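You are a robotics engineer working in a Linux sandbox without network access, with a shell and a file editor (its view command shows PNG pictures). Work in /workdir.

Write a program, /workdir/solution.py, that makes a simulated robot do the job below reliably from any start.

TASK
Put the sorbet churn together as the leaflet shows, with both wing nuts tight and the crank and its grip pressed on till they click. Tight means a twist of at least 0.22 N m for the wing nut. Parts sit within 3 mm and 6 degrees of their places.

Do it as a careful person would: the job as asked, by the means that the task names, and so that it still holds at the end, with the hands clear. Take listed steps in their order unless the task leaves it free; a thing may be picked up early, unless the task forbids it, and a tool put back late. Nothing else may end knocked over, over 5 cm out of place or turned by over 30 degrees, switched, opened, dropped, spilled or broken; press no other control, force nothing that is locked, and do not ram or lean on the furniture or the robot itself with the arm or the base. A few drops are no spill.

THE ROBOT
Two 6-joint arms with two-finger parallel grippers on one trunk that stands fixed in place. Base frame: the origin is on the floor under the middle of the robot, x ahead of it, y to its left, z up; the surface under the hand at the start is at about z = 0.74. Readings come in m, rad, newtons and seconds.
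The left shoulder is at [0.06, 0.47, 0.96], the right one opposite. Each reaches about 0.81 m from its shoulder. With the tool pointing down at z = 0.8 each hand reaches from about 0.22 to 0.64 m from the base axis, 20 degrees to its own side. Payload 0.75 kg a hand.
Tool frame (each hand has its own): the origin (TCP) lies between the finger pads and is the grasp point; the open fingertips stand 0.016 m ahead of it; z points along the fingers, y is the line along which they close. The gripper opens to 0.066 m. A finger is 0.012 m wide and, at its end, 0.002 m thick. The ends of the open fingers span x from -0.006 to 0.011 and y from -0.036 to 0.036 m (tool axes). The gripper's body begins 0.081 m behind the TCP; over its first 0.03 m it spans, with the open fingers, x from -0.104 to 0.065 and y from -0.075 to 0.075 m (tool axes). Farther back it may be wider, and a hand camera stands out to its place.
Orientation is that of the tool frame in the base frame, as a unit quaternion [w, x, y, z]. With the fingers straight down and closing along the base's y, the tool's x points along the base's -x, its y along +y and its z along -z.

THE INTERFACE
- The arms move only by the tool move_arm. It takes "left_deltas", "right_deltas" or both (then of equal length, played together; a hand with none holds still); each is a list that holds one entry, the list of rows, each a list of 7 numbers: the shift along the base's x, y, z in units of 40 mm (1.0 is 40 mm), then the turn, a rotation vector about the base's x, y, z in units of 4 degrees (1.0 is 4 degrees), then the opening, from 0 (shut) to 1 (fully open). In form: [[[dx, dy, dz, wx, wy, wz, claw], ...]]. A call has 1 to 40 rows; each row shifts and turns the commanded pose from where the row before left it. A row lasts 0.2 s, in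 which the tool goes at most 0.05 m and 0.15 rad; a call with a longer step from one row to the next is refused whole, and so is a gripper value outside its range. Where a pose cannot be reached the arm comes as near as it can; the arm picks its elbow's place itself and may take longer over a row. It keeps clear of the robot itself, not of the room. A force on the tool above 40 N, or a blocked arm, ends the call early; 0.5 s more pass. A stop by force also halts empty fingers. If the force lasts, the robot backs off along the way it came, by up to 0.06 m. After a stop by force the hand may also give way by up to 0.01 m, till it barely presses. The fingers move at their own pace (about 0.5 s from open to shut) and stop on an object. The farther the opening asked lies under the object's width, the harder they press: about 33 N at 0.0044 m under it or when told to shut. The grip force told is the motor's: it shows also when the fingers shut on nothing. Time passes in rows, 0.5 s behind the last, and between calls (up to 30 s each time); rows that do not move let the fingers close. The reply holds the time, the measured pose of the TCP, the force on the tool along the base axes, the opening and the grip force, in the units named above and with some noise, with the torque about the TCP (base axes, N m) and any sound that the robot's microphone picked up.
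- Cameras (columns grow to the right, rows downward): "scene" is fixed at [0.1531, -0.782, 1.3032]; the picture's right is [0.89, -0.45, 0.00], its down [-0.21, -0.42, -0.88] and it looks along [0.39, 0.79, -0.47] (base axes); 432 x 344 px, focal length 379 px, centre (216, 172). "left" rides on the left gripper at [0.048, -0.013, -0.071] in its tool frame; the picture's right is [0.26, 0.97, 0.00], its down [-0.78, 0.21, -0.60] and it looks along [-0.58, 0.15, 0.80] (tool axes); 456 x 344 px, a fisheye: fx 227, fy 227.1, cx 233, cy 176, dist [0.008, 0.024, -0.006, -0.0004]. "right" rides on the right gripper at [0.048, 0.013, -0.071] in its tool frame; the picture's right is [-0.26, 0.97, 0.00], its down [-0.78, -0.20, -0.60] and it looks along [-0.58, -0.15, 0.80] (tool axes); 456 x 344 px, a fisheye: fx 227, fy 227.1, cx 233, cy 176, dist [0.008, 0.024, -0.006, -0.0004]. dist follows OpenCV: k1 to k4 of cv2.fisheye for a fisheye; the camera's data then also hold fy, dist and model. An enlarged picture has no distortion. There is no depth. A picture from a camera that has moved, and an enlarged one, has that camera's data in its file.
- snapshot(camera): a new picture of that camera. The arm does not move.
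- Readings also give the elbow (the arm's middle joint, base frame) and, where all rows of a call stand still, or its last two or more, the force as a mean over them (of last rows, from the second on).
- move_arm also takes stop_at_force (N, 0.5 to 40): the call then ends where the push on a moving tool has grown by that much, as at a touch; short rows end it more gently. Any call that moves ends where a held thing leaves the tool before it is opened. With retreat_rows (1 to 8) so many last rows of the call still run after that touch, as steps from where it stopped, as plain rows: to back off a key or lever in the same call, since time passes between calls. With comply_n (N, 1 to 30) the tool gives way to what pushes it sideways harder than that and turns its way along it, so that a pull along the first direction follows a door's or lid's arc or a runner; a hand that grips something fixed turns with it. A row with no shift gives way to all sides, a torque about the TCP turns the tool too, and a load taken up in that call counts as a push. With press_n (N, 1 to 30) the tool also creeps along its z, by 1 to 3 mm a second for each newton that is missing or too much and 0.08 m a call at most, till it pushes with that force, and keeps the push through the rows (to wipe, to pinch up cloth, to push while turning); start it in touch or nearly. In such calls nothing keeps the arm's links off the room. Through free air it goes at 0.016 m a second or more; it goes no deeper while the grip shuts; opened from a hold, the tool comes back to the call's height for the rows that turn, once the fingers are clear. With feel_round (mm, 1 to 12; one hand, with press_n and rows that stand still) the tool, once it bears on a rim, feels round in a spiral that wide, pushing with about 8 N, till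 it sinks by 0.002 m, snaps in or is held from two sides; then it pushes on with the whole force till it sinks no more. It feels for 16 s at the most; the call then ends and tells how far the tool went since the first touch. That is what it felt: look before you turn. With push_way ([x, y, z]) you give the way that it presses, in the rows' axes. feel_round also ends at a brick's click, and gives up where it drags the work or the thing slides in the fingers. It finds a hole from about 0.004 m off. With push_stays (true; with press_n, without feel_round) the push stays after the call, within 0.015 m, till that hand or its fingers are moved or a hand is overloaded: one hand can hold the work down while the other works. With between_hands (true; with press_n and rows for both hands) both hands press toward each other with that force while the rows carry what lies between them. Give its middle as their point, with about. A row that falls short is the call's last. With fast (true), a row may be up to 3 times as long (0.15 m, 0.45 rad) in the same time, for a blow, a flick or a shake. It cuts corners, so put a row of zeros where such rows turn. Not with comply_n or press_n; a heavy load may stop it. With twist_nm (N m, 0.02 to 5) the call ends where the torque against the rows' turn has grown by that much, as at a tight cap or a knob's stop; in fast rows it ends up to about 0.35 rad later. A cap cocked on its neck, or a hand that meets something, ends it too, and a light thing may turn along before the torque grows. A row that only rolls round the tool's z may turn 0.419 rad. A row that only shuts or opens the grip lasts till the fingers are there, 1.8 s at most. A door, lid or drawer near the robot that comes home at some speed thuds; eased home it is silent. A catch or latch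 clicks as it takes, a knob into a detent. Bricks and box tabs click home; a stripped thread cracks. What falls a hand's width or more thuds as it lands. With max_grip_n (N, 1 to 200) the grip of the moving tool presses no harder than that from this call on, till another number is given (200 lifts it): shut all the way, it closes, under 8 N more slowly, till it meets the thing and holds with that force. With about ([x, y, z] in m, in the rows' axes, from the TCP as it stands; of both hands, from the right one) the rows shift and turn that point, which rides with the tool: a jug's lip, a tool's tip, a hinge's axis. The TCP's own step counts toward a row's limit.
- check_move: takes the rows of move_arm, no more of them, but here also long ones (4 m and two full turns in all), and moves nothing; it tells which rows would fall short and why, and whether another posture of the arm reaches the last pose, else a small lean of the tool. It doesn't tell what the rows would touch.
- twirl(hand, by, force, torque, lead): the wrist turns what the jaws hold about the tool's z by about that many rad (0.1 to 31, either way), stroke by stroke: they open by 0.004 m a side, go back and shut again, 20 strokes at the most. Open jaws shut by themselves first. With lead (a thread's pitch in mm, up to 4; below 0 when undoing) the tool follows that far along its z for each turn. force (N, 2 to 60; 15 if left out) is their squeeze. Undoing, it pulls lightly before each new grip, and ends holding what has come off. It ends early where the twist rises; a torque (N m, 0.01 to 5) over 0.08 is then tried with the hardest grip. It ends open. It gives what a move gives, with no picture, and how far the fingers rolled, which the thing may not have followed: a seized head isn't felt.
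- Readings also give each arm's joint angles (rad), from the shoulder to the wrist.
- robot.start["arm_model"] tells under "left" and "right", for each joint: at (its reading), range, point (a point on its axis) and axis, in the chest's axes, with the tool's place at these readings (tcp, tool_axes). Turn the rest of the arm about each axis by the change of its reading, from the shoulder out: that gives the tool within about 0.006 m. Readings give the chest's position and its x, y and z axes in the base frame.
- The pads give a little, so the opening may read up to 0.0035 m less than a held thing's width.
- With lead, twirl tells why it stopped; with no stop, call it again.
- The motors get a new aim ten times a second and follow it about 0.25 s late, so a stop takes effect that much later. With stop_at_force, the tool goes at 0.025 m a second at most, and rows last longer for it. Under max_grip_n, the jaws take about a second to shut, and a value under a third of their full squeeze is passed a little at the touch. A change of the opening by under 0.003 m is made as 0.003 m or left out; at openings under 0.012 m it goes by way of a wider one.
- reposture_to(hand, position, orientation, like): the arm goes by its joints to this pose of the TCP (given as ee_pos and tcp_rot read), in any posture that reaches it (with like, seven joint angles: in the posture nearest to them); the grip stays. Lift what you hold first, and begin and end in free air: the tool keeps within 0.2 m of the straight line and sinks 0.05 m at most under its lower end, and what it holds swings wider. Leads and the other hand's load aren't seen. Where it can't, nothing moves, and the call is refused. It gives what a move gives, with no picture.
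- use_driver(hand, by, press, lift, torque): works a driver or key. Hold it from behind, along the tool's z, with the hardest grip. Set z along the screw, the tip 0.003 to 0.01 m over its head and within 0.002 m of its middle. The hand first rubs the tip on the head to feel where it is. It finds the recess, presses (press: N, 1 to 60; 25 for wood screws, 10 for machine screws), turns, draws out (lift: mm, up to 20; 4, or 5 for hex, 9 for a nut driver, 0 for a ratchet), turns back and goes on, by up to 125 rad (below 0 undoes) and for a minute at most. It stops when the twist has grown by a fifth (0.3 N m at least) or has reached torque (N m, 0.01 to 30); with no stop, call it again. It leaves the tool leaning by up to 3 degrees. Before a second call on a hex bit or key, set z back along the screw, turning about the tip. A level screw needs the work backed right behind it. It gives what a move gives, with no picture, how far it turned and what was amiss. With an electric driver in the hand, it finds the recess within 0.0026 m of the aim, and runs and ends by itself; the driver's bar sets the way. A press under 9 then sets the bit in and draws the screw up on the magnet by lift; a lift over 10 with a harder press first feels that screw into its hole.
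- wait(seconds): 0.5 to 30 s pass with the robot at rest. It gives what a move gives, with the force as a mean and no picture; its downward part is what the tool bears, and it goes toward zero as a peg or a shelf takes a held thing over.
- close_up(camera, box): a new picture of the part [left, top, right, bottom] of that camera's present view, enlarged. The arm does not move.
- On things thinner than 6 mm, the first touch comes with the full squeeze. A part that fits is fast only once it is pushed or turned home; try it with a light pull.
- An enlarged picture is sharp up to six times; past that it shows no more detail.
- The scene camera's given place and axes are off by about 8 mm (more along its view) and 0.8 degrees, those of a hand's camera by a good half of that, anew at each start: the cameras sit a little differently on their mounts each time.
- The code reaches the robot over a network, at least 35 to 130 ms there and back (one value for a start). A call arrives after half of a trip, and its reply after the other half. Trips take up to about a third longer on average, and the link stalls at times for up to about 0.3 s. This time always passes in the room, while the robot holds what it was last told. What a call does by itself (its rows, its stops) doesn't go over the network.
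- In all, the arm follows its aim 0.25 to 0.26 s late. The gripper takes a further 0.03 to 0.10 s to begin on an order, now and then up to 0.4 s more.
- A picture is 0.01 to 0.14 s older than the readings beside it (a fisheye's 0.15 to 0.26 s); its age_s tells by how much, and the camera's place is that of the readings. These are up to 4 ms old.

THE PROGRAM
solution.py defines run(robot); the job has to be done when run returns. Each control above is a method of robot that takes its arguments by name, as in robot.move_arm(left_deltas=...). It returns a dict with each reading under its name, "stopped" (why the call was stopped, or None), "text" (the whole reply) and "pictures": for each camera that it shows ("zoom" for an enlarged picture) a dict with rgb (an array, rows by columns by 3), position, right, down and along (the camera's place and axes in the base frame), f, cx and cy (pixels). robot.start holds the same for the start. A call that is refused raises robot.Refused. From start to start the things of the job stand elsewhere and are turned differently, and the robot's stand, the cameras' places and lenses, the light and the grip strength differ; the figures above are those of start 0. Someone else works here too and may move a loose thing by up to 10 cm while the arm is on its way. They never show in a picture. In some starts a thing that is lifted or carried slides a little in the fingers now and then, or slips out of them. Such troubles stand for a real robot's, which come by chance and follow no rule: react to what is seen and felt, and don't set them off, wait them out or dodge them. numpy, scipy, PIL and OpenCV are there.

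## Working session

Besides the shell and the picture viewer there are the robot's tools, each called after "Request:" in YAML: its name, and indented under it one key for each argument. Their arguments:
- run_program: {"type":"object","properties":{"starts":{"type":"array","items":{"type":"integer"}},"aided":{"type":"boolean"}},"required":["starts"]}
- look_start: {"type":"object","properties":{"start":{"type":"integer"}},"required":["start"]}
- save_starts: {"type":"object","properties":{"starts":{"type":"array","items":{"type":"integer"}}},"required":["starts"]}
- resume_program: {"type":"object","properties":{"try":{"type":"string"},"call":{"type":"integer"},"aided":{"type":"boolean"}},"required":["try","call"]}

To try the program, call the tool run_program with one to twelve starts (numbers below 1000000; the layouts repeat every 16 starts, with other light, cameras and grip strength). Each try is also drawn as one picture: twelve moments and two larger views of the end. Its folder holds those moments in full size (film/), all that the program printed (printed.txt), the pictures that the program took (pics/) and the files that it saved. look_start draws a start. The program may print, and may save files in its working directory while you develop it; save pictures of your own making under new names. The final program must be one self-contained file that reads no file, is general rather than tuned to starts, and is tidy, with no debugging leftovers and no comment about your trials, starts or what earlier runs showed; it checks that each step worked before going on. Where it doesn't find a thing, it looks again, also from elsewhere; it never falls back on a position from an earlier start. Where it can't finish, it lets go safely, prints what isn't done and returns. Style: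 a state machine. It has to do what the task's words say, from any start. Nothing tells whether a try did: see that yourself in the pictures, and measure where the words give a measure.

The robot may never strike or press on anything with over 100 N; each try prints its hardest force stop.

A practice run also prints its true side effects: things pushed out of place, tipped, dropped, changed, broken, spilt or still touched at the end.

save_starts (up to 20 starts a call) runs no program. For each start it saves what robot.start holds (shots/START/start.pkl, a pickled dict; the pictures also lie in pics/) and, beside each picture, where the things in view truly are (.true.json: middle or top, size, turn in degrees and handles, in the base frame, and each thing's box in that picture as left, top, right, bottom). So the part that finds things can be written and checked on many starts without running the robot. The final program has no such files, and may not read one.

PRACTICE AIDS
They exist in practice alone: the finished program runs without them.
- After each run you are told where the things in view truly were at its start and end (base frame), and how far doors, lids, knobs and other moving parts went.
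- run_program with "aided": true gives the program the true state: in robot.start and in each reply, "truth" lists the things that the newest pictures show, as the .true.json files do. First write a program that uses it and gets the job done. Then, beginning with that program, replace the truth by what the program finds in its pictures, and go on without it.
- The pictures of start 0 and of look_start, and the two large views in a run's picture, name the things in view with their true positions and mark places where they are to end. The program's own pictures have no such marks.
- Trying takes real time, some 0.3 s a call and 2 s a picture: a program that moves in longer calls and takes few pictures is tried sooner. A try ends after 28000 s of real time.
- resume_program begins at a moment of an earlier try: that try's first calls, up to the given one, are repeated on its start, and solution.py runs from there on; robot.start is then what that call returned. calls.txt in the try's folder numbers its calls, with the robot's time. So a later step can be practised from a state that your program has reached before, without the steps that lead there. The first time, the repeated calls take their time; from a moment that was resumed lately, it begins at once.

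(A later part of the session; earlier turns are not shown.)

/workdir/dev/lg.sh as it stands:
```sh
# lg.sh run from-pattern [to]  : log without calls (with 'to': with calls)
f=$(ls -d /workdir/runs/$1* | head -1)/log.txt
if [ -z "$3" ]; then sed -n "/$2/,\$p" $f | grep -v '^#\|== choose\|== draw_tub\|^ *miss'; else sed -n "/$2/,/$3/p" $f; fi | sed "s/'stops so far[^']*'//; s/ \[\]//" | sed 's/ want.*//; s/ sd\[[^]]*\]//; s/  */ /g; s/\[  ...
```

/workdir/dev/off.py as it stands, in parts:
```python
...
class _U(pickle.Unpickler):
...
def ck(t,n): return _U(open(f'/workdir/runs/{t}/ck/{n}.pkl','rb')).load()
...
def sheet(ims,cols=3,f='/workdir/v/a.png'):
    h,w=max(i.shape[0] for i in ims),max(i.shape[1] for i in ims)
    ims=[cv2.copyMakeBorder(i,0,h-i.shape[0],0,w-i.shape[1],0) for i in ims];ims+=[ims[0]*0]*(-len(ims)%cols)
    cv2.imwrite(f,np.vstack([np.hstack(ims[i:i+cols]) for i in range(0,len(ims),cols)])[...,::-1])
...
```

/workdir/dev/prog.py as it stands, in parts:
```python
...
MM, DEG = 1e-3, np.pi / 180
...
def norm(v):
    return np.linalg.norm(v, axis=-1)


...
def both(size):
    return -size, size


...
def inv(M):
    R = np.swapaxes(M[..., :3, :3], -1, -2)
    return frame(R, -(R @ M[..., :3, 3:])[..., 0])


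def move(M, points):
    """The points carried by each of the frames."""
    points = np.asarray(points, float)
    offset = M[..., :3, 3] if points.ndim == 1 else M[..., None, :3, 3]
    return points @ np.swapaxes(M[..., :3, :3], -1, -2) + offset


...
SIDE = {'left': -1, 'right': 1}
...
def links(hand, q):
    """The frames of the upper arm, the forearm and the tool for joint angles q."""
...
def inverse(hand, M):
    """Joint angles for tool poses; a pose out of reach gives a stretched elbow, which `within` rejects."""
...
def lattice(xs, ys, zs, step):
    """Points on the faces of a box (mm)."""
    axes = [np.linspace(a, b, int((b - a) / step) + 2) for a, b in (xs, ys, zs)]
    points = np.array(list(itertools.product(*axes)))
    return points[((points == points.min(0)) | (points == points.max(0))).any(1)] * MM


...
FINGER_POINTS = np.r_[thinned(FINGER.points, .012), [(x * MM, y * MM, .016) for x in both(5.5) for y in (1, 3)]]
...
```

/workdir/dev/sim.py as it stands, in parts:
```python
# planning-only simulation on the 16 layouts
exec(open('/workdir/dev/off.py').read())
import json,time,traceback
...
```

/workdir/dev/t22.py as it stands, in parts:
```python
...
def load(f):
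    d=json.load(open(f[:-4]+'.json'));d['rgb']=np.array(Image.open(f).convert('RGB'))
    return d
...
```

View /workdir/v/a.png

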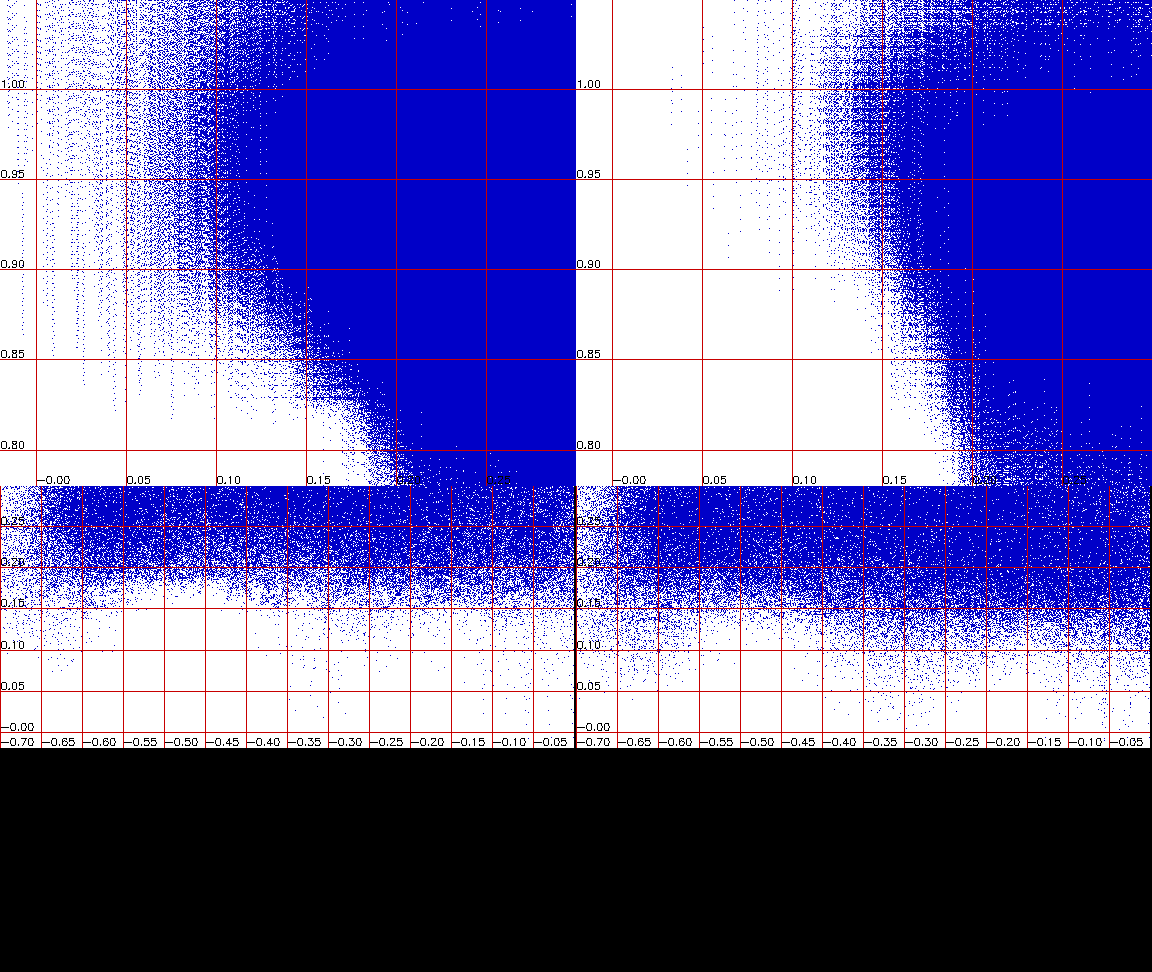

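```bash
cd /workdir; cat > /tmp/a.py <<'E'
exec(open('/workdir/dev/off.py').read())
D=pickle.load(open('/tmp/D.pkl','rb'))
ok=np.concatenate([d[2] for d in D if len(d[2])]);side=np.concatenate([[SIDE[d[1]]]*len(d[2]) for d in D if len(d[2])])
def plot(u,v,ur,vr,s):
    im=np.full((int((vr[1]-vr[0])*s),int((ur[1]-ur[0])*s),3),255,np.uint8)
    i=((vr[1]-v)*s).astype(int);j=((u-ur[0])*s).astype(int);k=(i>=0)&(j>=0)&(i<im.shape[0])&(j<im.shape[1]);im[i[k],j[k]]=(0,0,200)
    for a in np.arange(np.ceil(ur[0]*20)/20,ur[1],.05): x=int((a-ur[0])*s);im[:,x]=(200,0,0);cv2.putText(im,f'{a:.2f}',(x,im.shape[0]-3),0,.35,(0,0,0))
    for a in np.arange(np.ceil(vr[0]*20)/20,vr[1],.05): x=int((vr[1]-a)*s);im[min(x,im.shape[0]-1)]=(200,0,0);cv2.putText(im,f'{a:.2f}',(0,x-2),0,.35,(0,0,0))
    return im
ims=[]
side_=FINGER_POINTS+(0,.02,0)
for P in (np.r_[side_,side_*(1,-1,1)],lattice(both(22), both(75), (-105, -78), 12), lattice((38, 65), both(24), (-90, -64), 12),lattice((-104, -40), both(28), (-150, -84), 20), lattice(both(40), both(36), (-235, -120), 20)):
    p=move(ok,P);p[...,1]*=side[:,None]
    s=(p[...,1]>-.33)&(p[...,1]<.1);ims.append(plot(p[s][:,0],p[s][:,2],(-.02,.26),(.72,1.0),1400))
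sheet(ims,3)
E
python3 /tmp/a.py
```

```text
(no output)
```

View /workdir/v/a.png

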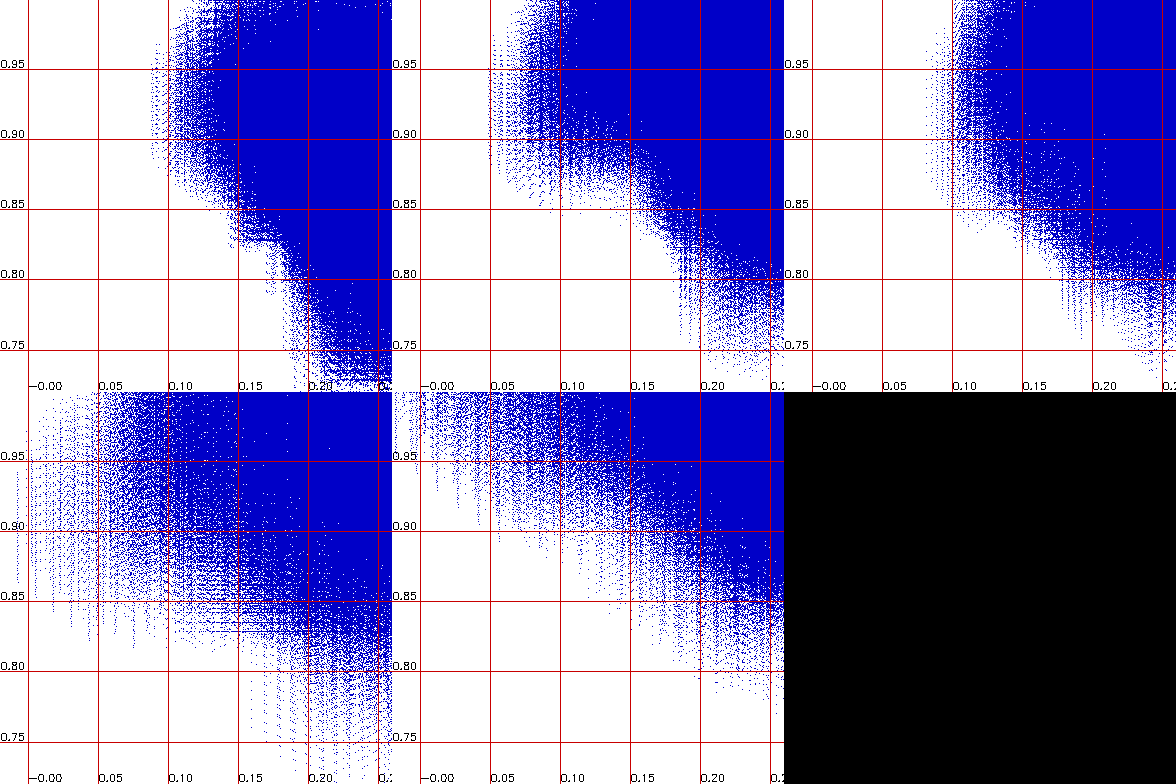

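```bash
cd /workdir; cat > /tmp/a.py <<'E'
exec(open('/workdir/dev/off.py').read())
np.set_printoptions(precision=0, suppress=True, linewidth=200)
D=pickle.load(open('/tmp/D.pkl','rb'))
mir=np.diag([1,-1,1,1.])
f=lambda h,M: M if h=='right' else mir@M@mir
ok=np.array([f(d[1],d[2][-1]) for d in D if len(d[2])]+[f(d[1],d[2][len(d[2])//2]) for d in D if len(d[2])>3]);bad=np.array([f(d[1],d[3]) for d in D if d[3] is not None])
def sd2(a,b): return np.hypot(np.maximum(a,0),np.maximum(b,0))+np.minimum(np.maximum(a,b),0)
def dist(M,v):
    X,Z,R,Zb=v[:4];S=v[4:].reshape(-1,4);S=np.r_[S,S*(1,-1,1,1)]
    p=move(M,S[:,:3]*MM)/MM
    plate=sd2(p[...,0]-X,p[...,2]-Z);base=sd2(norm(p[...,:2]-(60,-470))-R,p[...,2]-Zb)
    return (np.minimum(plate,base)-S[:,3]).min(1)
v0=np.r_[160,815,80,950,np.array([(0,20,5,12),(0,35,-40,25),(0,60,-90,30),(50,0,-75,25),(-80,0,-110,25),(0,0,-150,45),(0,0,-210,45)]).ravel()]
def res(v): return np.r_[np.minimum(dist(ok,v),0),np.maximum(dist(bad,v),0),.02*(v-v0)]
r=least_squares(res,v0,loss='soft_l1',f_scale=2.,diff_step=None)
v=r.x;print(v[:4]);print(v[4:].reshape(-1,4))
a,b=dist(ok,v),dist(bad,v);print(np.percentile(a,(0,.5,2,5,10)),np.percentile(b,(50,90,95,98,99.5,100)))
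for k in np.argsort(-b)[:10]: print(b[k].round(),bad[k,:3,3]/MM,bad[k,:3,2]*100,bad[k,:3,0]*100)
E
python3 /tmp/a.py
```

```text
[166. 815.  90. 885.]
[[   3.   33.    3.   26.]
 [  -1.   36.  -41.   42.]
 [   1.   44.  -85.   47.]
 [  60.   15.  -69.   12.]
 [ -89.   20. -111.   30.]
 [   6.    2. -156.   50.]
 [   0.   -0. -210.   45.]]
[-58.  -9.  -3.  -1.   1.] [-2.  2.  4.  8. 11. 14.]
14.0 [ 285. -477.  898.] [ 62.  34. -70.] [ 74. -55.  39.]
12.0 [ 240. -443.  858.] [ 44. -67. -59.] [ 70.  67. -25.]
11.0 [ 261. -597.  752.] [  5. -10. -99.] [ 70. -71.  11.]
10.0 [ 187. -580.  898.] [ 76.  31. -58.] [ 22. -95. -22.]
10.0 [ 184. -466.  905.] [ 23. -54. -81.] [-86.  27. -43.]
9.0 [ 198. -526.  878.] [-52. -53. -67.] [-76.  -7.  65.]
9.0 [ 236. -492.  765.] [  -0.    0. -100.] [-95. -32.   0.]
9.0 [ 175. -396.  858.] [-72. -35. -60.] [-66.   8.  74.]
8.0 [ 260. -496.  838.] [ 39.  36. -85.] [-34.  91.  23.]
8.0 [ 217. -466.  818.] [ -1.  75. -67.] [-88. -33. -35.]
```

```bash
cd /workdir; cat runs/04[0-2]*/log.txt | grep -o "out of reach.\{0,200\}" | grep -v "robot's body" | sed 's/row [0-9, ]*//g; s/out of reach, approached as far as the arm can//' | cut -c1-130 | sort | uniq -c | sort -rn | head -40
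cat > /tmp/a.py <<'E'
exec(open('/workdir/dev/off.py').read())
np.set_printoptions(precision=0, suppress=True, linewidth=200)
D=pickle.load(open('/tmp/D.pkl','rb'))
mir=np.diag([1,-1,1,1.])
f=lambda h,M: M if h=='right' else mir@M@mir
ok=np.array([f(d[1],d[2][-1]) for d in D if len(d[2])]+[f(d[1],d[2][len(d[2])//2]) for d in D if len(d[2])>3]);bad=np.array([f(d[1],d[3]) for d in D if d[3] is not None])
U={id(M):inv(links('right',inverse('right',M))[0])@M for M in (ok,bad)}
def sd2(a,b): return np.hypot(np.maximum(a,0),np.maximum(b,0))+np.minimum(np.maximum(a,b),0)
def dist(M,v,parts=False):
    X,Z,R,Zb,Ru,R2,Z2=v[:7];S=v[7:].reshape(-1,4);S=np.r_[S,S*(1,-1,1,1)]
    p=move(M,S[:,:3]*MM)/MM;u=move(U[id(M)],S[:,:3]*MM)/MM
    plate=sd2(p[...,0]-X,p[...,2]-Z);base=sd2(norm(p[...,:2]-(60,-470))-R,p[...,2]-Zb);b2=sd2(norm(p[...,:2]-(60,-470))-R2,p[...,2]-Z2)
    up=np.hypot(norm(u[...,:2]),u[...,2]-np.clip(u[...,2],0,300))-Ru
    d=(np.array([plate,base,b2,up])-S[:,3]).min(2)
    return d if parts else d.min(0)
v0=np.r_[166,815,110,850,30,65,930,np.array([(0,33,3,26),(0,36,-41,42),(0,44,-85,47),(60,15,-69,12),(-89,20,-111,30),(0,0,-150,50),(0,0,-210,45)]).ravel()]
def res(v): return np.r_[np.minimum(dist(ok,v),0),np.maximum(dist(bad,v),0),.02*(v-v0)]
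r=least_squares(res,v0,loss='soft_l1',f_scale=2.,diff_step=None)
v=r.x;print(v[:7]);print(v[7:].reshape(-1,4))
a,b=dist(ok,v),dist(bad,v);print(np.percentile(a,(0,.5,2,5,10)),np.percentile(b,(50,90,95,98,99.5,100)),np.bincount(dist(bad,v,True).argmin(0)))
for k in np.argsort(-b)[:8]: print(b[k].round(),dist(bad,v,True)[:,k],bad[k,:3,3]/MM,bad[k,:3,2]*100,bad[k,:3,0]*100,inverse('right',bad[k])*100)
for k in np.argsort(a)[:8]: print(a[k].round(),dist(ok,v,True)[:,k],ok[k,:3,3]/MM,ok[k,:3,2]*100,ok[k,:3,0]*100,inverse('right',ok[k])*100)
E
python3 /tmp/a.py
```

```text
      2 : (: joint 2, 5 at its end (1 is at the shoulder); short by 0.002 m and 0.052 rad)', 'stops so far: 3, the hardest at 40 N']
      2 : (: joint 2, 5 at its end (1 is at the shoulder); short by 0.001 m and 0.105 rad)', 'stops so far: 3, the hardest at 40 N']
      1 : (: the arm is stretched; short by 0.02 m and 0.035 rad)', 'stops so far: 3, the hardest at 40 N']
      1 : (: the arm is stretched; short by 0.02 m and 0.0 rad)', 'stops so far: 3, the hardest at 40 N']
      1 : (: the arm is stretched; short by 0.005 m and 0.035 rad)']
      1 : (: the arm can't take that pose from this posture; short by 0.005 m and 0.035 rad)", 'stops so far: 1, the hardest at 40 N']
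      1 : (: the arm can't take that pose from this posture; short by 0.0 m and 0.07 rad)"]
      1 : (: joint 6 at its end (1 is at the shoulder); short by 0.002 m and 0.07 rad)', 'stops so far: 1, the hardest at 40 N']
      1 : (: joint 6 at its end (1 is at the shoulder); short by 0.001 m and 0.052 rad)', 'stops so far: 3, the hardest at 40 N']
      1 : (: joint 5 at its end (1 is at the shoulder); short by 0.033 m and 0.122 rad)', 'stops so far: 3, the hardest at 40 N']
      1 : (: joint 5 at its end (1 is at the shoulder); short by 0.026 m and 0.07 rad)', 'stops so far: 3, the hardest at 40 N']
      1 : (: joint 5 at its end (1 is at the shoulder); short by 0.026 m and 0.052 rad)', 'stops so far: 3, the hardest at 40 N']
      1 : (: joint 5 at its end (1 is at the shoulder); short by 0.011 m and 0.07 rad)', 'stops so far: 3, the hardest at 40 N']
      1 : (: joint 5 at its end (1 is at the shoulder); short by 0.002 m and 0.07 rad)', 'stops so far: 3, the hardest at 40 N']
      1 : (: joint 5 at its end (1 is at the shoulder); short by 0.001 m and 0.052 rad)', 'stops so far: 3, the hardest at 40 N']
      1 : (: joint 4, 6 at its end (1 is at the shoulder); short by 0.006 m and 0.052 rad)']
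      1 : (: joint 4, 6 at its end (1 is at the shoulder); short by 0.002 m and 0.087 rad)']
      1 : (: joint 4 at its end (1 is at the shoulder); short by 0.005 m and 0.105 rad)']
      1 : (: joint 2, 5 at its end (1 is at the shoulder); short by 0.014 m and 0.035 rad)', 'stops so far: 3, the hardest at 40 N']
      1 : (: joint 2, 5 at its end (1 is at the shoulder); short by 0.003 m and 0.07 rad)', 'stops so far: 3, the hardest at 40 N']
      1 : (: joint 2, 5 at its end (1 is at the shoulder); short by 0.001 m and 0.087 rad)', 'stops so far: 3, the hardest at 40 N']
      1 : (: joint 2, 5 at its end (1 is at the shoulder); short by 0.001 m and 0.052 rad)', 'stops so far: 3, the hardest at 40 N']
      1 : (: joint 2 at its end (1 is at the shoulder); short by 0.008 m and 0.017 rad)']
[165. 815.  97. 872.  30.  72. 908.]
[[   2.   34.    4.   25.]
 [  -0.   35.  -43.   43.]
 [  -1.   44.  -82.   46.]
 [  80.   15.  -51.   -8.]
 [ -94.   14. -117.   30.]
 [  -1.   -2. -164.   49.]
 [   0.    0. -210.   45.]]
[-62.  -8.  -3.  -1.   1.] [-2.  2.  3.  5.  8. 10.] [343  81  22   1]
10.0 [54. 20. 10. 16.] [ 184. -466.  905.] [ 23. -54. -81.] [-86.  27. -43.] [ 96. -53. 276. -54. 133. 162.]
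10.0 [18. 10. 10. 63.] [ 231. -546.  792.] [  -0.    0. -100.] [98. 20. -0.] [-42.  -1. 270.   0.  46. 252.]
8.0 [  8.  12.  37. 101.] [ 236. -492.  765.] [  -0.    0. -100.] [-95. -32.   0.] [-13.  11. 274.   0.  29. -45.]
7.0 [13.  7. 15. 65.] [ 203. -365.  832.] [ 35. -10. -93.] [-93.   2. -36.] [105. -28. 282. -67.  62. 164.]
7.0 [ 16.   7.  32. 108.] [ 261. -597.  752.] [  5. -10. -99.] [ 70. -71.  11.] [ -51.   24.  260.  -29.   22. -257.]
6.0 [  6.  15.  40. 120.] [ 268. -300.  772.] [  2.  52. -85.] [85. 43. 29.] [ 31.  27. 261. 150.  51. 148.]
6.0 [62.  6.  8. 17.] [ 176. -463.  905.] [  -3.    1. -100.] [ 89. -46.  -3.] [   5.  -72.  270.    1.  119. -262.]
6.0 [17.  6. 24. 57.] [ 203. -580.  858.] [  7. -61. -79.] [-100.   -1.   -8.] [  9. -33. 287. -95.  85.  85.]
-62.0 [-62.  39.  64. 137.] [ 255. -564.  778.] [ 47.  67. -58.] [80. -6. 59.] [-115.   52.  246.   95.  104.   92.]
-45.0 [-45.  18.  43. 111.] [ 236. -614.  772.] [ 53.  54. -65.] [ 62. -77. -13.] [-130.   50.  242.   91.   99.  197.]
-19.0 [-19.  80. 105. 191.] [ 240. -619.  745.] [  9.  70. -71.] [-41. -62. -67.] [-106.   63.  215.   50.  109. -257.]
-17.0 [-17.  41.  65. 124.] [ 210. -612.  745.] [-30.  19. -93.] [ 30. -91. -28.] [ -70.   40.  239.   -8.   72. -255.]
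-14.0 [-14.  36.  61. 141.] [ 215. -570.  778.] [-19.  65. -73.] [81. 52. 26.] [-88.  46. 229.  31. 111. 135.]
-12.0 [  7. -12.   2.  45.] [ 217. -456.  845.] [   1.   -2. -100.] [-13. -99.   2.] [  12.  -36.  274.   -3.   76. -130.]
-11.0 [-11.  40.  66. 135.] [ 210. -608.  758.] [  2.  10. -99.] [-95.  31.   1.] [-83.  21. 261.  23.  39. -73.]
-10.0 [-10.  44.  69. 145.] [ 228. -580.  745.] [  5.  44. -90.] [99.  9. 10.] [-90.  40. 247.  53.  67. 165.]
```

```bash
cd /workdir; W=200 sh dev/lg.sh 042_start21 "== pick bridge" "TROUBLE put_back" | sed 's/(the readings.*//' | head -90; cat runs/042_start21/printed.txt | cut -c1-120
```

```text
== pick bridge left cost3.7 lean35/35 [531 231.4]->[426 -98.3] #645
#646 t868 l n16 d[90.8 73.9 -324.5] p[475.8 245.8 802.3] F[1.8 -1.5 4.0] T0.26 q1.72 gap52.2 
 fit541 #648 bridge q0.52 n413 d[0.8 -1.1 -1 0.2 -0.1 -0] at[531.8 230.3 738.8] y178.8
#649 t871 l n5 d[40.9 -5.6 -10.2] p[511.2 240.4 787.2] F[-8.0 6.6 4.3] T-0.07 q1.49 gap52.2  miss[1.7 -1 3.3 -0.2 -0.5 0.2]
#650 t872 l n1 d[1.2 -2.8 -13.3] p[513.6 240.8 775.6] F[-5.8 4.2 5.4] T0.27 q1.61 gap52.2  miss[-0.2 -1.3 -1.7 0.1 0.1 -0.5]
#651 t872 l n1 d[-0.1 -1.2 -12.6] p[512.6 240.6 761.3] F[-8.5 5.5 6.2] T0.26 q1.67 gap52.2  miss[1.1 -1.1 1.8 -0.2 -0.1 -0.2]
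#652 t873 l n1 d[2.1 0.8 -5.1] p[514.9 237.5 759] F[-11.6 4.9 11.2] T0.08 q1.71 gap51.4  miss[-1 2 -2.8 0 0.3 0.7]
#653 t874 l n1 d[-2.1 3.1 -3.6] p[515.2 237.1 759] F[-4.7 0.5 10.7] T0.08 q1.73 gap52.2  miss[-1.2 2.4 -2.8 0.8 0.5 -0.3]
#654 t875 l n1 d[-2.5 3.1 -3.6] p[515 237.2 758.9] F[-3.3 2.8 9.5] T-0.27 q1.70 gap51.8  miss[-1.1 2.3 -2.8 0.5 0.1 -0]
#655 t876 l n1 d[-3.9 4.3 -4.8] p[514.9 237.5 758.9] F[2.9 -1.6 10.8] T-0.24 q1.73 gap52.2  miss[-1 2 -2.7 0.5 0.5 -0.4]
#656 t877 l n1 d[-1.3 1.6 -2.8] p[514.8 237.6 759] F[3.3 -4.6 12.6] T0.37 q1.72 gap52.5  miss[-0.8 1.9 -2.8 0.5 0.5 -0.4]
#657 t878 l n1 d[-1 1.9 -2.7] p[515.1 238.3 758.7] F[1.3 -2.4 11.6] T0.42 q1.68 gap52.5  miss[-1.3 1.2 -2.6 0.5 -0.1 -0]
#658 t878 l n1 d[-5.1 1.3 -4.6] p[515.1 238.3 758.9] F[5.1 -3.5 16.4] T-0.02 q1.69 gap52.5  miss[-1.3 1.2 -2.7 0.2 0.1 0]
#659 t879 l n1 d[-1.2 1.2 -2.6] p[515.2 238.3 759] F[6.4 -4.1 18.4] T0.05 q1.72 gap52.5  miss[-1.2 1.2 -2.7 0 0.6 0.3]
#660 t880 l n1 d[0.3 1.7 -2.1] p[514.9 238.6 758.8] F[1.3 -0.7 19.5] T-0.19 q1.72 gap52.8  miss[-1 0.9 -2.6 0.4 0.3 -0.5]
#661 t881 l n1 d[-1.7 0.9 -3] p[514.9 238.7 758.7] F[0.3 -4.1 21.6] T0.61 q1.70 gap52.8  miss[-1.1 0.8 -2.6 0.5 0 -0.4]
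#662 t882 l n1 d[0 0 0] p[513.8 234.8 758.5] F[-3.1 1.2 1.2] T-0.33 q1.70 gap35.7 [ 'stopped in row 1 (left hand): the force on the tool passed its limit at 40 N 
 TROUBLE pick the left arm stopped: stopped in row 1 (left hand): the force on the tool passed its limit at 40 N 
== recover #662
#663 t883 l n1 d[0 0 0] p[513.6 235.5 758.9] F[-0.7 2.1 0.6] T-0.24 q1.69 gap52.2
#664 t885 l n6 d[5.4 -4.5 72.6] p[515.7 232.7 818.8] F[-0.1 0.5 -7.8] T-0.25 q1.37 gap52.2 miss[-3.5 2.6 -6 0.5 0.5 -0.2]
== choose #664
== pick bridge left cost5.0 lean35/35 [531.8 230.3]->[426 -98.3] #664
#665 t892 l n27 d[-25.5 6.2 -21.5] p[494.2 238.1 806] F[9.4 -5.0 -5.8] T0.03 q-1.69 gap52.2
#666 t894 wait r {'seconds': 0.5} n1 d[0 0 0] p[427.5 -101.8 977.3] F[-1.9 -1.0 -0.8] T-0.13 q-0.95 gap66.1
 fit542 #667 bridge q0.51 n363 d[-1.4 -5.2 0.4 0 -0.1 -0.1] at[530.4 225.1 739.2] y178.7
#668 t896 l n5 d[28.6 -0.7 -29.9] p[521.2 237.6 782.3] F[-5.6 3.3 5.0] T0.17 q-1.70 gap52.2 miss[2.1 -3.6 8.3 -0.7 -0.9 -0.5]
#669 t896 l n1 d[1.2 -5.8 -8.5] p[522.4 233.5 774] F[-7.6 4.2 5.4] T0.26 q-1.61 gap52.2 miss[1.3 0.6 -0.2 -0.1 -0.2 0.1]
#670 t897 l n1 d[2.4 2.5 -11] p[523.5 232.8 763.3] F[-5.4 3.6 5.1] T0.31 q-1.53 gap52.2 miss[0.6 1.4 -0.3 0.4 0.1 0.2]
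#671 t898 l n1 d[0.6 1.9 -7.1] p[523.9 235 754.9] F[-9.4 4.6 6.6] T0.0 q-1.49 gap52.2 miss[0.4 -0.8 1.3 0.2 0.1 -0]
#672 t900 l n1 d[0 0 0] p[524.3 234.6 755] F[-4.4 2.5 4.8] T0.04 q-1.49 gap35.7
#673 t902 l n6 d[1.9 -2.1 70.3] p[524.7 235.4 808.1] F[6.7 -3.5 -11.5] T-0.27 q-1.78 gap35.7 miss[-1.8 -1.1 0.9 -0.4 -0.2 -0.4]
#674 t903 wait r {'seconds': 0.5} n1 d[0 0 0] p[427.5 -101.8 977.4] F[-1.1 -0.6 -0.6] T-0.08 q-0.95 gap66.1
 fit543 #675 bridge q0.47 n417 d[0.6 -0.1 1.5 0.3 -1.2 0] at[532.7 226.7 793.6] y179.3
 fit544 #675 bridge q0.47 n416 d[1.2 0 1.5 0.3 -6.1 -0] at[532.7 226.8 793.5] y179.3
 fit545 #675 bridge q0.47 n417 d[-0.1 0 1.5 0.4 3.6 0.1] at[532.7 226.8 793.6] y179.3
 fit546 #675 bridge q0.47 n419 d[1.8 -0.1 1.4 0.1 -10.9 -0.1] at[532.7 226.7 793.5] y179.2
 fit547 #675 bridge q0.47 n418 d[-0.7 0 1.5 0.4 8.7 0.1] at[532.7 226.8 793.6] y179.3
 fit548 #675 bridge q0.47 n417 d[2.4 -0.1 1.2 0.1 -15.8 -0.1] at[532.7 226.7 793.5] y179.2
 fit549 #675 bridge q0.47 n419 d[-1.2 0 1.3 0.5 13.1 0.2] at[532.8 226.7 793.5] y179.3
 fit550 #675 bridge q0.47 n419 d[3 -0.1 1 0 -20.9 -0.1] at[532.7 226.7 793.5] y179.2
 fit551 #675 bridge q0.33 n417 d[-1.5 -0.3 -0.4 -4.2 8.4 -1.9] at[533.1 226.5 792.1] y178.5
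 fit552 #675 bridge q0.47 n420 d[3.5 -0.1 0.8 -0.1 -25.7 -0.2] at[532.7 226.7 793.4] y179.2
 fit553 #675 bridge q0.33 n417 d[0 0.2 -2.9 -1.9 12.8 -1.5] at[535.1 227 789.8] y178.4
 fit554 #675 bridge q0.47 n418 d[4.1 -0.1 0.4 -0.2 -30.6 -0.2] at[532.7 226.7 793.4] y179.2
 fit555 #675 bridge q0.28 n401 d[-0.8 0.4 -3.6 -1.6 14.2 -1.6] at[534.9 227.2 789.4] y178.3
 fit556 #675 bridge q0.32 n418 d[3.1 -0.7 -0.8 -5.5 -26.4 3] at[531.3 226.1 792.5] y-179.7
 fit557 #675 bridge q0.26 n400 d[-0.7 0.3 -4.8 -2.8 15.7 -2.9] at[535.5 227 788.5] y177.8
== insert #675
#676 t907 r n12 d[-29.9 -262.8 143.3] p[401.3 -364 1118.3] F[2.1 0.1 -4.8] T-0.18 q-0.41 gap66.1
#677 t912 l n19 d[-105.3 -323.2 164] p[427.2 -89.8 978.8] F[-14.1 22.9 -8.2] T0.01 q-2.93 gap35.7
#678 t913 wait r {'seconds': 0.5} n1 d[0 0 0] p[400.9 -364 1119.7] F[4.8 -0.2 -1.9] T-0.13 q-0.41 gap66.1
 fit558 #679 whole q0.54 n457 d[-0.1 0.9 3.5 0.6 0.2 0] at[425.9 -97.4 744] y133.6
#680 t914 wait r {'seconds': 0.5} n1 d[0 0 0] p[400.8 -364 1120] F[5.9 0.7 -3.5] T-0.11 q-0.41 gap66.1
 fit559 #681 whole q0.53 n117 d[-1.7 1.1 -0.7 0 0.1 0.1] at[424.3 -97.1 739.7] y133.7
 fit560 #681 bridge q0.49 n619 d[1.3 -0.9 1 0 1.4 -0.2] at[432.7 -101.2 966.5] y133.1
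#682 t916 l n1 d[-7.4 6.1 29.9] p[423.4 -86.7 951.3] F[-14.8 25.4 -7.2] T-0.03 q-2.89 gap35.7 [ 'stopped in row 1 (left hand): the force on the tool passed its limit at 40 N 
 TROUBLE insert the left arm stopped: stopped in row 1 (left hand): the force on the tool passed its limit at 40 N 
== recover #682
#683 t917 l n2 d[-0.1 -1.2 -2.1] p[424.3 -89.4 951] F[-13.8 21.8 -5.6] T-0.02 q-2.92 gap35.7 miss[-1.1 2.5 25.9 -1.7 -1.5 0.3]
#684 t918 wait r {'seconds': 0.5} n1 d[0 0 0] p[400.8 -363.8 1120.1] F[2.0 -0.6 0.8] T0.06 q-0.41 gap66.1
 fit561 #685 bridge q0.44 n424 d[-0.8 0.5 -0.5 -3.8 -3.6 -0.2] at[428.6 -99.7 937.6] y133.4
 fit562 #685 bridge q0.44 n421 d[-0.5 0.2 -0.4 -7.4 -7 -0.3] at[428.6 -99.7 937.5] y133.4
 fit563 #685 bridge q0.44 n425 d[-1.1 0.8 -0.6 -0.3 -0.1 -0.1] at[428.6 -99.7 937.5] y133.4
 fit564 #685 bridge q0.44 n421 d[-0.2 -0.1 -0.3 -11 -10.4 -0.4] at[428.5 -99.8 937.5] y133.4
 fit565 #685 bridge q0.44 n425 d[-1.3 1.1 -0.8 3.3 3.2 -0] at[428.6 -99.7 937.6] y133.4
 fit566 #685 bridge q0.44 n421 d[0 -0.4 -0.3 -14.6 -13.8 -0.5] at[428.5 -99.8 937.5] y133.4
 fit567 #685 bridge q0.43 n426 d[-1.5 1.4 -1 6.9 6.6 0.1] at[428.6 -99.7 937.6] y133.4
 fit568 #685 bridge q0.44 n419 d[0.3 -0.7 -0.3 -18.2 -17.2 -0.6] at[428.6 -99.8 937.5] y133.4
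 fit569 #685 bridge q0.43 n422 d[-1.8 1.6 -1.2 10.5 10 0.2] at[428.6 -99.7 937.6] y133.4
 fit570 #685 bridge q0.24 n408 d[-1.2 -0.4 -1.5 -19 -7.3 4] at[426.7 -99.2 936.3] y134.9
 fit571 #685 bridge q0.43 n423 d[-2 1.8 -1.5 14.1 13.4 0.3] at[428.6 -99.7 937.6] y133.4
 fit572 #685 bridge q0.24 n376 d[-1.6 0.9 0.5 -6.8 -6.4 2.8] at[426 -97.5 938.4] y136.8
 fit573 #685 bridge q0.43 n422 d[-2.2 2.1 -1.8 17.6 16.9 0.4] at[428.6 -99.7 937.6] y133.4
 fit574 #685 bridge q0.25 n370 d[-1.3 0.8 0.4 -8.2 -9.4 2.2] at[426.1 -97.3 938.3] y137.0
 fit575 #685 bridge q0.33 n396 d[-1.1 0.5 -1.4 13.2 13.9 -1] at[429.9 -101.5 938.3] y132.4
== insert #685
 TROUBLE insert the bridge cannot be brought to its place as it is held
== recover #685
 fit576 #686 bridge q0.44 n423 d[-0.1 0 -0.1 -0.3 -0.4 -0.1] at[428.6 -99.8 937.5] y133.4
 fit577 #686 bridge q0.44 n424 d[0.3 -0.3 -0.1 -4 -3.8 -0.2] at[428.6 -99.8 937.5] y133.4
 fit578 #686 bridge q0.44 n422 d[-0.4 0.3 -0.1 3.2 3.1 0.1] at[428.6 -99.8 937.5] y133.4
 fit579 #686 bridge q0.44 n423 d[0.6 -0.6 -0.1 -7.5 -7.2 -0.3] at[428.6 -99.8 937.5] y133.4
 fit580 #686 bridge q0.44 n421 d[-0.6 0.7 -0.2 6.8 6.5 0.2] at[428.6 -99.8 937.5] y133.4
 fit581 #686 bridge q0.44 n425 d[0.9 -1 -0.1 -11.2 -10.6 -0.3] at[428.6 -99.8 937.5] y133.4
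 fit582 #686 bridge q0.44 n423 d[-0.9 1 -0.4 10.4 9.9 0.3] at[428.6 -99.8 937.5] y133.4
 fit583 #686 bridge q0.44 n426 d[1.2 -1.3 -0.3 -14.7 -14 -0.4] at[428.6 -99.8 937.4] y133.4
 fit584 #686 bridge q0.44 n425 d[-1.2 1.3 -0.6 14 13.3 0.4] at[428.6 -99.8 937.5] y133.4
 fit585 #686 bridge q0.44 n424 d[1.4 -1.6 -0.4 -18.3 -17.4 -0.5] at[428.6 -99.8 937.4] y133.4
check: the pack is beside its place
pick: the left arm stopped: stopped in row 1 (left hand): the force on the tool passed its limit at 40 N (the readings a
insert: the left arm stopped: stopped in row 1 (left hand): the force on the tool passed its limit at 40 N (the readings
insert: the bridge cannot be brought to its place as it is held
put_back: the left arm stopped: stopped in row 7 (left hand): the force on the tool passed its limit at 40 N (the readin
insert: the bridge cannot be brought to its place as it is held
pick: something is in the way of the left hand
pick: something is in the way of the left hand
pick: the bridge is not where it was
Not fitted: bridge, bush, nut, nut, crank, grip
```

```bash
cd /workdir; cat > /tmp/a.py <<'E'
exec(open('/workdir/dev/off.py').read())
import glob
np.set_printoptions(precision=2, suppress=True, linewidth=200)
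R=[]
for f in glob.glob('runs/042_*/ck/*.pkl'):
    j=_U(open(f,'rb')).load()
    for h,a in j.churn.arms.items(): R.append(np.r_[inverse(h,a.read),norm(a.force),a.load is not None])
R=np.unique(np.array(R).round(2),axis=0);print(len(R))
for lo,hi in zip(np.arange(.4,2.9,.15),np.arange(.55,3.1,.15)):
    s=(R[:,2]>lo)&(R[:,2]<=hi)
    if s.any(): print(f'q2 {lo:.2f}',s.sum(),np.percentile(R[s,6],(50,90,100)))
for lo,hi in zip(np.arange(0,1,.1),np.arange(.1,1.1,.1)):
    s=(R[:,4]>lo)&(R[:,4]<=hi)&(R[:,2]>1.1)
    if s.any(): print(f'q4 {lo:.2f}',s.sum(),np.percentile(R[s,6],(50,90,100)))
for n in (662,682):
    a=ck('042_start21',n).churn.arms['left'];print(inverse('left',a.read))
E
python3 /tmp/a.py; grep -h -B3 "stopped in row" runs/042_start2[56]/log.txt | cut -c1-220; grep -h "== pick" runs/042_*/log.txt | awk '{c=substr($5,5)+0; if(c>3)print $3,$4,$5,$6}' | sort | awk '{k=$1" "$2; s[k]=s[k]" "substr($3,5)"("substr($4,5)")"}END{for(k in s)print k,s[k]}'
```

```text
988
q2 0.40 1 [24.18 24.18 24.18]
q2 0.55 5 [22.83 28.26 30.27]
q2 0.70 16 [ 8.04 22.84 25.99]
q2 0.85 51 [10.   18.2  25.87]
q2 1.00 115 [ 8.47 16.23 28.07]
q2 1.15 151 [ 7.87 14.6  23.83]
q2 1.30 167 [ 7.34 14.89 21.32]
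q2 1.45 133 [ 9.57 14.01 19.14]
q2 1.60 156 [ 7.1  11.45 16.61]
q2 1.75 54 [ 7.72 10.76 24.97]
q2 1.90 54 [ 8.3  10.54 13.16]
q2 2.05 38 [ 7.74 11.07 14.68]
q2 2.20 16 [ 9.08 10.86 11.08]
q2 2.35 10 [ 9.48 11.52 12.2 ]
q2 2.50 9 [ 8.49  9.64 10.56]
q2 2.65 4 [ 3.76 11.78 15.11]
q2 2.80 5 [ 6.27 11.56 13.9 ]
q4 0.20 3 [ 3.6  12.46 14.68]
q4 0.30 2 [ 8.84 13.09 14.15]
q4 0.40 14 [ 7.94 13.76 18.38]
q4 0.50 21 [ 7.94 12.68 16.96]
q4 0.60 36 [ 8.11 12.47 18.82]
q4 0.70 40 [ 8.26 10.65 15.98]
q4 0.80 38 [ 8.65 13.03 21.32]
q4 0.90 41 [ 7.91 12.95 15.24]
[ 0.61  0.66  1.83 -1.22  0.36  1.7 ]
[ 1.03  0.89  0.61 -0.14  1.15 -2.89]
     miss[ 0.7 -0.9 -2.5 -0.5 -0.3  0.7] want[-0.   0.6 -0.4] got[ 0.2  0.3 -0.3] lead[ 0.2  0.6 -0.1]>[ 0.2  0.6 -0.1]
#725 t918 move l  n1 d[ 1.7  0.3 -3. ] p[290.6 276.3 761.2] F[-12.1, 12.1, 31.8] T-0.21 q2.75 gap52.5 
     miss[ 0.6 -1.  -2.5 -0.5 -0.3  0.7] want[-0.2  0.3 -0.1] got[-0. -0.  0.] lead[ 0.2  0.6 -0.1]>[-0.2  0.6 -0.1]
#726 t919 move l  n1 d[ 0.5 -0.9 -2.6] p[290.5 276.2 761.3] F[-0.3, 0.0, -0.2] T0.13 q2.75 gap52.2 ['stops so far: 1, the hardest at 40 N', 'stopped in row 1 (left hand): the force on the tool passed its limit at 40 N (t
  TROUBLE pick the left arm stopped: stopped in row 1 (left hand): the force on the tool passed its limit at 40 N (the readings are from after the stop); the commanded pose is now the measured one
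--
#940 t1199 move r  n1 d[ 2.1  0.8 -2.8] p[286.6 -28.7 947.4] F[-5.5, -12.9, -2.6] T0.01 q-1.01 gap51.8 ['stops so far: 1, the hardest at 40 N']
     miss[ 0.6  0.6 -1.2 -0.   0.1 -0.2] want[-0.1  0.2 -0.8] got[-0.1 -0.  -0.6] lead[ 0.1 -0.2  0.2]>[-0.1  0.8 -0.2]
#941 t1200 move r  n1 d[0. 0. 0.] p[287.1 -28.2 947.9] F[-3.8, -7.2, -0.2] T0.0 q-1.01 gap25.0 ['stops so far: 1, the hardest at 40 N']
#942 t1203 move r {'twist_nm': 0.12} n14 d[0. 0. 0.] p[288.2 -28.5 949.5] F[5.4, 8.5, 2.6] T0.01 q1.07 gap25.0 ['stops so far: 1, the hardest at 40 N', 'stopped in row 9 (right hand): the torque grew by the amount asked;
--
#951 t1212 move r  n1 d[-0.1 -0.7 -8. ] p[288.2 -27.  945.5] F[6.9, 14.0, 1.6] T0.03 q-2.80 gap51.8 ['stops so far: 1, the hardest at 40 N']
     miss[ 1.   0.7  0.8  0.1 -0.1 -0.4] want[-0.2  0.1  0.6] got[-0.2 -0.   0.9] lead[-0.1 -0.9  0.2]>[-0.1 -0.3  0.2]
#952 t1214 move r  n1 d[0. 0. 0.] p[288.4 -27.3 943.8] F[5.5, 10.5, -0.2] T-0.01 q-2.80 gap25.0 ['stops so far: 1, the hardest at 40 N']
#953 t1218 move r {'twist_nm': 0.4} n40 d[0. 0. 0.] p[284.3 -26.6 945.4] F[4.2, 9.2, 4.1] T0.1 q-1.89 gap26.2 ['stops so far: 1, the hardest at 40 N', 'stopped in row 21 (right hand): the torque grew by the amount asked;
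--
  fit606 #1093 nut q0.55 n243 d[ 0.1 -0.4 -0.3 -0.2  0.1  7.7] sd[0.2 0.2 0.4 0.4 0.4 0.4] at[ 463.7 -163.9  923.9] y97.2
#1094 t1408 move r  n10 d[0. 0. 0.] p[ 464.4 -164.7  947.6] F[9.3, 6.5, -0.7] T0.02 q-0.98 gap52.5 ['stops so far: 1, the hardest at 40 N']
#1095 t1409 move r  n1 d[0. 0. 0.] p[ 464.2 -165.   947.7] F[8.9, 7.1, 1.1] T-0.02 q-0.98 gap25.3 ['stops so far: 1, the hardest at 40 N']
#1096 t1411 move r {'twist_nm': 0.12} n14 d[0. 0. 0.] p[ 464.  -165.7  949. ] F[-7.3, -5.9, -1.9] T0.0 q0.67 gap25.6 ['stops so far: 1, the hardest at 40 N', 'stopped in row 8 (right hand): the torque grew by the amount 
--
     miss[-0.1  0.2 -0.2  0.3 -0.3  0.1] want[ 0.  -0.2 -0.2] got[-0.   0.1 -0.8] lead[-0.1  0.9  0.1]>[-0.  -0.4 -0.1]
#1103 t1417 move r  n2 d[0. 0. 0.] p[ 467.4 -162.9  946.5] F[-4.7, -3.0, -2.5] T-0.01 q-0.05 gap52.5 ['stops so far: 1, the hardest at 40 N']
#1104 t1418 move r  n1 d[0. 0. 0.] p[ 467.1 -162.6  946.7] F[-5.2, -3.1, -3.2] T-0.01 q-0.06 gap25.3 ['stops so far: 1, the hardest at 40 N']
#1105 t1422 move r {'twist_nm': 0.4} n40 d[0. 0. 0.] p[ 468.2 -162.8  945. ] F[-7.6, -4.4, -0.8] T0.02 q0.83 gap25.9 ['stops so far: 1, the hardest at 40 N', 'stopped in row 21 (right hand): the torque grew by the amount
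--
#125 t205 move r  n1 d[-0.8  1.6 -7.3] p[ 357.8 -189.3  860.6] F[0.6, 0.1, 4.8] T0.03 q0.05 gap19.0 
     miss[ 0.2  0.5  0.9  0.2 -0.1  0.2] want[0.1 0.7 0.5] got[0.1 0.9 0.5] lead[0.2 0.7 0.4]>[0.2 0.7 0.4]
#126 t206 move r  n1 d[0. 0. 0.] p[ 358.3 -189.2  860.1] F[5.6, 4.1, 6.5] T0.07 q0.04 gap3.1 
#127 t208 move r  n6 d[ 3.1  4.1 68.7] p[ 357.7 -185.6  915.2] F[-2.3, -2.4, -1.2] T0.03 q0.04 gap0.0 ['stopped in row 6 (right hand): the held thing left the tool; the commanded pose is now the measured one']
--
#310 t453 move r  n1 d[-1.4  1.1 -6.8] p[ 375.2 -317.8  889.9] F[0.4, 1.2, 4.7] T0.03 q0.03 gap36.7 
     miss[ 0.7 -0.6  0.5 -0.3  0.  -0.2] want[0.  0.4 1. ] got[0.  0.3 1.2] lead[-0.1  0.7  0.3]>[0.  0.7 0.3]
#311 t454 move r  n1 d[0. 0. 0.] p[ 375.6 -317.9  889.1] F[2.9, 1.8, 7.1] T0.1 q0.04 gap20.3 
#312 t456 move r  n6 d[ 3.3  2.4 66.2] p[ 375.7 -317.1  942.5] F[4.1, 1.4, 1.7] T0.04 q0.04 gap0.0 ['stopped in row 6 (right hand): the held thing left the tool; the commanded pose is now the measured one']
--
     miss[-1.3  0.9 -2.4  0.5  0.5  0.3] want[0.  0.1 0.2] got[-0.  -0.2  0.6] lead[-0.   1.   0.2]>[ 0.1 -1.   0.2]
#657 t846 move l  n1 d[ -2.5   2.8 -12.8] p[440.2 121.5 757.7] F[-14.1, 15.3, 31.0] T-0.18 q1.53 gap52.8 
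     miss[-1.5  1.  -1.9 -0.2  0.1  0.5] want[ 0.1  0.3 -0.3] got[ 0.   0.3 -0.6] lead[ 0.1 -1.   0.2]>[ 0.1  1.  -0.2]
#658 t847 move l  n1 d[0. 0. 0.] p[440.5 119.6 758.1] F[1.8, -2.3, -0.4] T-0.17 q1.53 gap49.4 ['stops so far: 1, the hardest at 40 N', 'stopped in row 1 (left hand): the force on the tool passed its limit at 40 N (the re
  TROUBLE pick the left arm stopped: stopped in row 1 (left hand): the force on the tool passed its limit at 40 N (the readings are from after the stop); the commanded pose is now the measured one
--
     miss[-1.6  1.6 -4.8  0.4  0.5  0.1] want[0.1 0.  0.7] got[0.1 0.  0.1] lead[0.1 1.3 0.2]>[0.1 1.3 0.2]
#698 t895 move l  n1 d[-1.8  1.6 -5. ] p[374.5 -92.6 954.9] F[7.2, -17.0, 11.2] T0.1 q-2.65 gap35.6 ['stops so far: 1, the hardest at 40 N']
     miss[-1.6  1.4 -4.9  0.9  0.4  0. ] want[0.  0.  0.7] got[-0.1 -0.3  0.7] lead[0.1 1.3 0.2]>[ 0.1 -1.3  0.2]
#699 t903 move l {'press_n': 10, 'push_way': [0, 0, -1], 'feel_round': 4} n5 d[0. 0. 0.] p[371.2 -88.4 929. ] F[4.4, -6.1, 0.3] T-0.01 q-2.62 gap35.6 ['the left tool went since the first touch: [-0.0031, 0.0039, -0.0261]
--
     miss[-1.1 -1.3  1.  -0.2  0.   0.2] want[ 0.  -0.3  1.8] got[0.  0.  1.5] lead[ 0.1  1.  -0.1]>[ 0.1 -0.4  0.1]
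#884 t1139 move r  n10 d[0. 0. 0.] p[ 462.1 -167.1  945.3] F[7.0, 5.1, -3.3] T0.02 q-0.86 gap51.5 ['stops so far: 1, the hardest at 40 N']
#885 t1140 move r  n1 d[0. 0. 0.] p[ 461.8 -166.9  945.5] F[6.9, 5.4, -2.4] T0.0 q-0.86 gap25.5 ['stops so far: 1, the hardest at 40 N']
#886 t1143 move r {'twist_nm': 0.12} n13 d[0. 0. 0.] p[ 461.1 -167.2  945.5] F[4.5, 4.5, 2.4] T0.02 q1.34 gap25.2 ['stops so far: 1, the hardest at 40 N', 'stopped in row 10 (right hand): the torque grew by the amount as
--
#896 t1153 move r  n1 d[-0.1  0.7  5.7] p[ 462.4 -167.8  945.4] F[7.8, 6.0, -3.7] T0.02 q-2.44 gap52.0 ['stops so far: 1, the hardest at 40 N']
     miss[ 0.5  0.9  1.5  0.3 -0.2  0.4] want[ 0.  -0.5 -0.2] got[ 0.  -0.5 -0. ] lead[-0.1 -0.9 -0.1]>[-0.  -0.9 -0.1]
#897 t1154 move r  n1 d[0. 0. 0.] p[ 461.8 -167.1  946.2] F[9.3, 6.6, -2.0] T0.02 q-2.44 gap25.2 ['stops so far: 1, the hardest at 40 N']
#898 t1159 move r {'twist_nm': 0.4} n40 d[0. 0. 0.] p[ 463.3 -163.9  952.3] F[7.9, 6.5, 5.4] T0.07 q-1.52 gap25.7 ['stops so far: 1, the hardest at 40 N', 'stopped in row 22 (right hand): the torque grew by the amount as
--
     miss[-0.9 -1.  -1.4 -0.3  0.1  0.1] want[ 0.1 -0.1  0.6] got[ 0.  -0.   0.2] lead[-0.1  0.8 -0.1]>[0.1 0.5 0.1]
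#1062 t1378 move r  n10 d[0. 0. 0.] p[293.3 -19.3 946. ] F[5.8, 8.5, 1.8] T-0.01 q-0.79 gap51.5 ['stops so far: 1, the hardest at 40 N']
#1063 t1379 move r  n1 d[0. 0. 0.] p[292.4 -20.3 946. ] F[-3.1, -6.3, -3.0] T-0.05 q-0.80 gap25.5 ['stops so far: 1, the hardest at 40 N']
#1064 t1381 move r {'twist_nm': 0.12} n13 d[0. 0. 0.] p[292.9 -19.9 944.4] F[4.5, 9.2, 4.2] T-0.03 q0.65 gap24.7 ['stops so far: 1, the hardest at 40 N', 'stopped in row 7 (right hand): the torque grew by the amount aske
--
#1075 t1390 move r  n1 d[ 2.  -0.5  5.9] p[292.9 -16.8 946.1] F[-1.7, -4.9, -0.3] T-0.02 q-0.07 gap51.7 ['stops so far: 1, the hardest at 40 N']
     miss[ 0.6 -0.6 -0.4  0.2 -0.   0. ] want[-0.1 -0.1 -0.2] got[ 0.1  0.1 -0.6] lead[ 0.1  0.9 -0.1]>[-0.1  0.2 -0.1]
#1076 t1391 move r  n1 d[0. 0. 0.] p[293.2 -16.9 946.1] F[0.4, 0.0, -0.5] T0.01 q-0.07 gap25.7 ['stops so far: 1, the hardest at 40 N']
#1077 t1396 move r {'twist_nm': 0.4} n40 d[0. 0. 0.] p[294.4 -16.4 945. ] F[4.4, 9.0, 3.4] T0.09 q0.84 gap25.5 ['stops so far: 1, the hardest at 40 N', 'stopped in row 21 (right hand): the torque grew by the amount asked
--
     miss[-0.9 -0.1 -1.8 -0.3  0.1  0.2] want[0.1 0.1 0.5] got[0.  0.  0.4] lead[-0.1 -0.7 -0.1]>[ 0.1 -0.1  0.1]
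#1122 t1453 move r  n1 d[ -0.9  -0.1 -16.5] p[377.  -89.9 979.3] F[5.1, 6.3, 13.2] T-0.01 q-0.95 gap25.5 ['stops so far: 1, the hardest at 40 N']
     miss[-1.2 -0.5 -6.7 -0.3  0.8  0.3] want[0.1 0.2 1.6] got[ 0.2 -0.2  0.9] lead[ 0.1 -0.1  0.1]>[ 0.1 -0.8  0.1]
#1123 t1457 move r {'press_n': 10, 'push_way': [0, 0, -1], 'feel_round': 4} n5 d[0. 0. 0.] p[377.2 -87.2 964.6] F[2.5, 3.5, 5.0] T0.02 q-0.94 gap25.5 ['the right tool went since the first touch: [0.0, 0.0027, -0.0148]', 
crank right  6.5(45/45) 6.5(45/45) 6.5(45/45) 6.6(46/45) 6.7(35/55) 9.3(0/0) 9.4(0/0)
bridge left  3.7(35/35) 3.9(35/35) 4.0(35/35) 5.0(35/35) 5.0(35/35)
pack right  3.1(10/10) 3.2(30/30) 3.5(20/20) 3.9(20/20) 5.9(30/30)
pack left  3.1(0/0) 3.1(0/0) 3.5(0/0) 3.6(0/0) 3.7(0/0) 3.7(0/0) 4.4(0/0) 4.6(0/0) 4.7(0/0) 5.5(0/0) 8.5(41/50)
lid right  3.1(0/0) 3.1(0/0) 4.2(20/20)
grip right  3.3(47/40) 3.3(47/40) 3.4(42/45) 3.4(47/40) 3.4(47/40) 3.6(32/55) 3.7(47/40) 4.1(27/60) 4.7(22/65) 4.7(27/60) 4.8(22/65) 4.8(22/65) 5.5(47/40) 5.5(47/40) 5.5(47/40) 5.7(47/40) 5.7(47/40) 5.9(17/70) 6.1(2/2) 6.3(3/3) 6.3(5/6) 6.4(6/6) 6.5(10/10) 6.5(10/10) 6.5(6/6) 6.6(6/6) 7.5(40/6)
nut right  3.7(20/20) 4.5(20/20)
```

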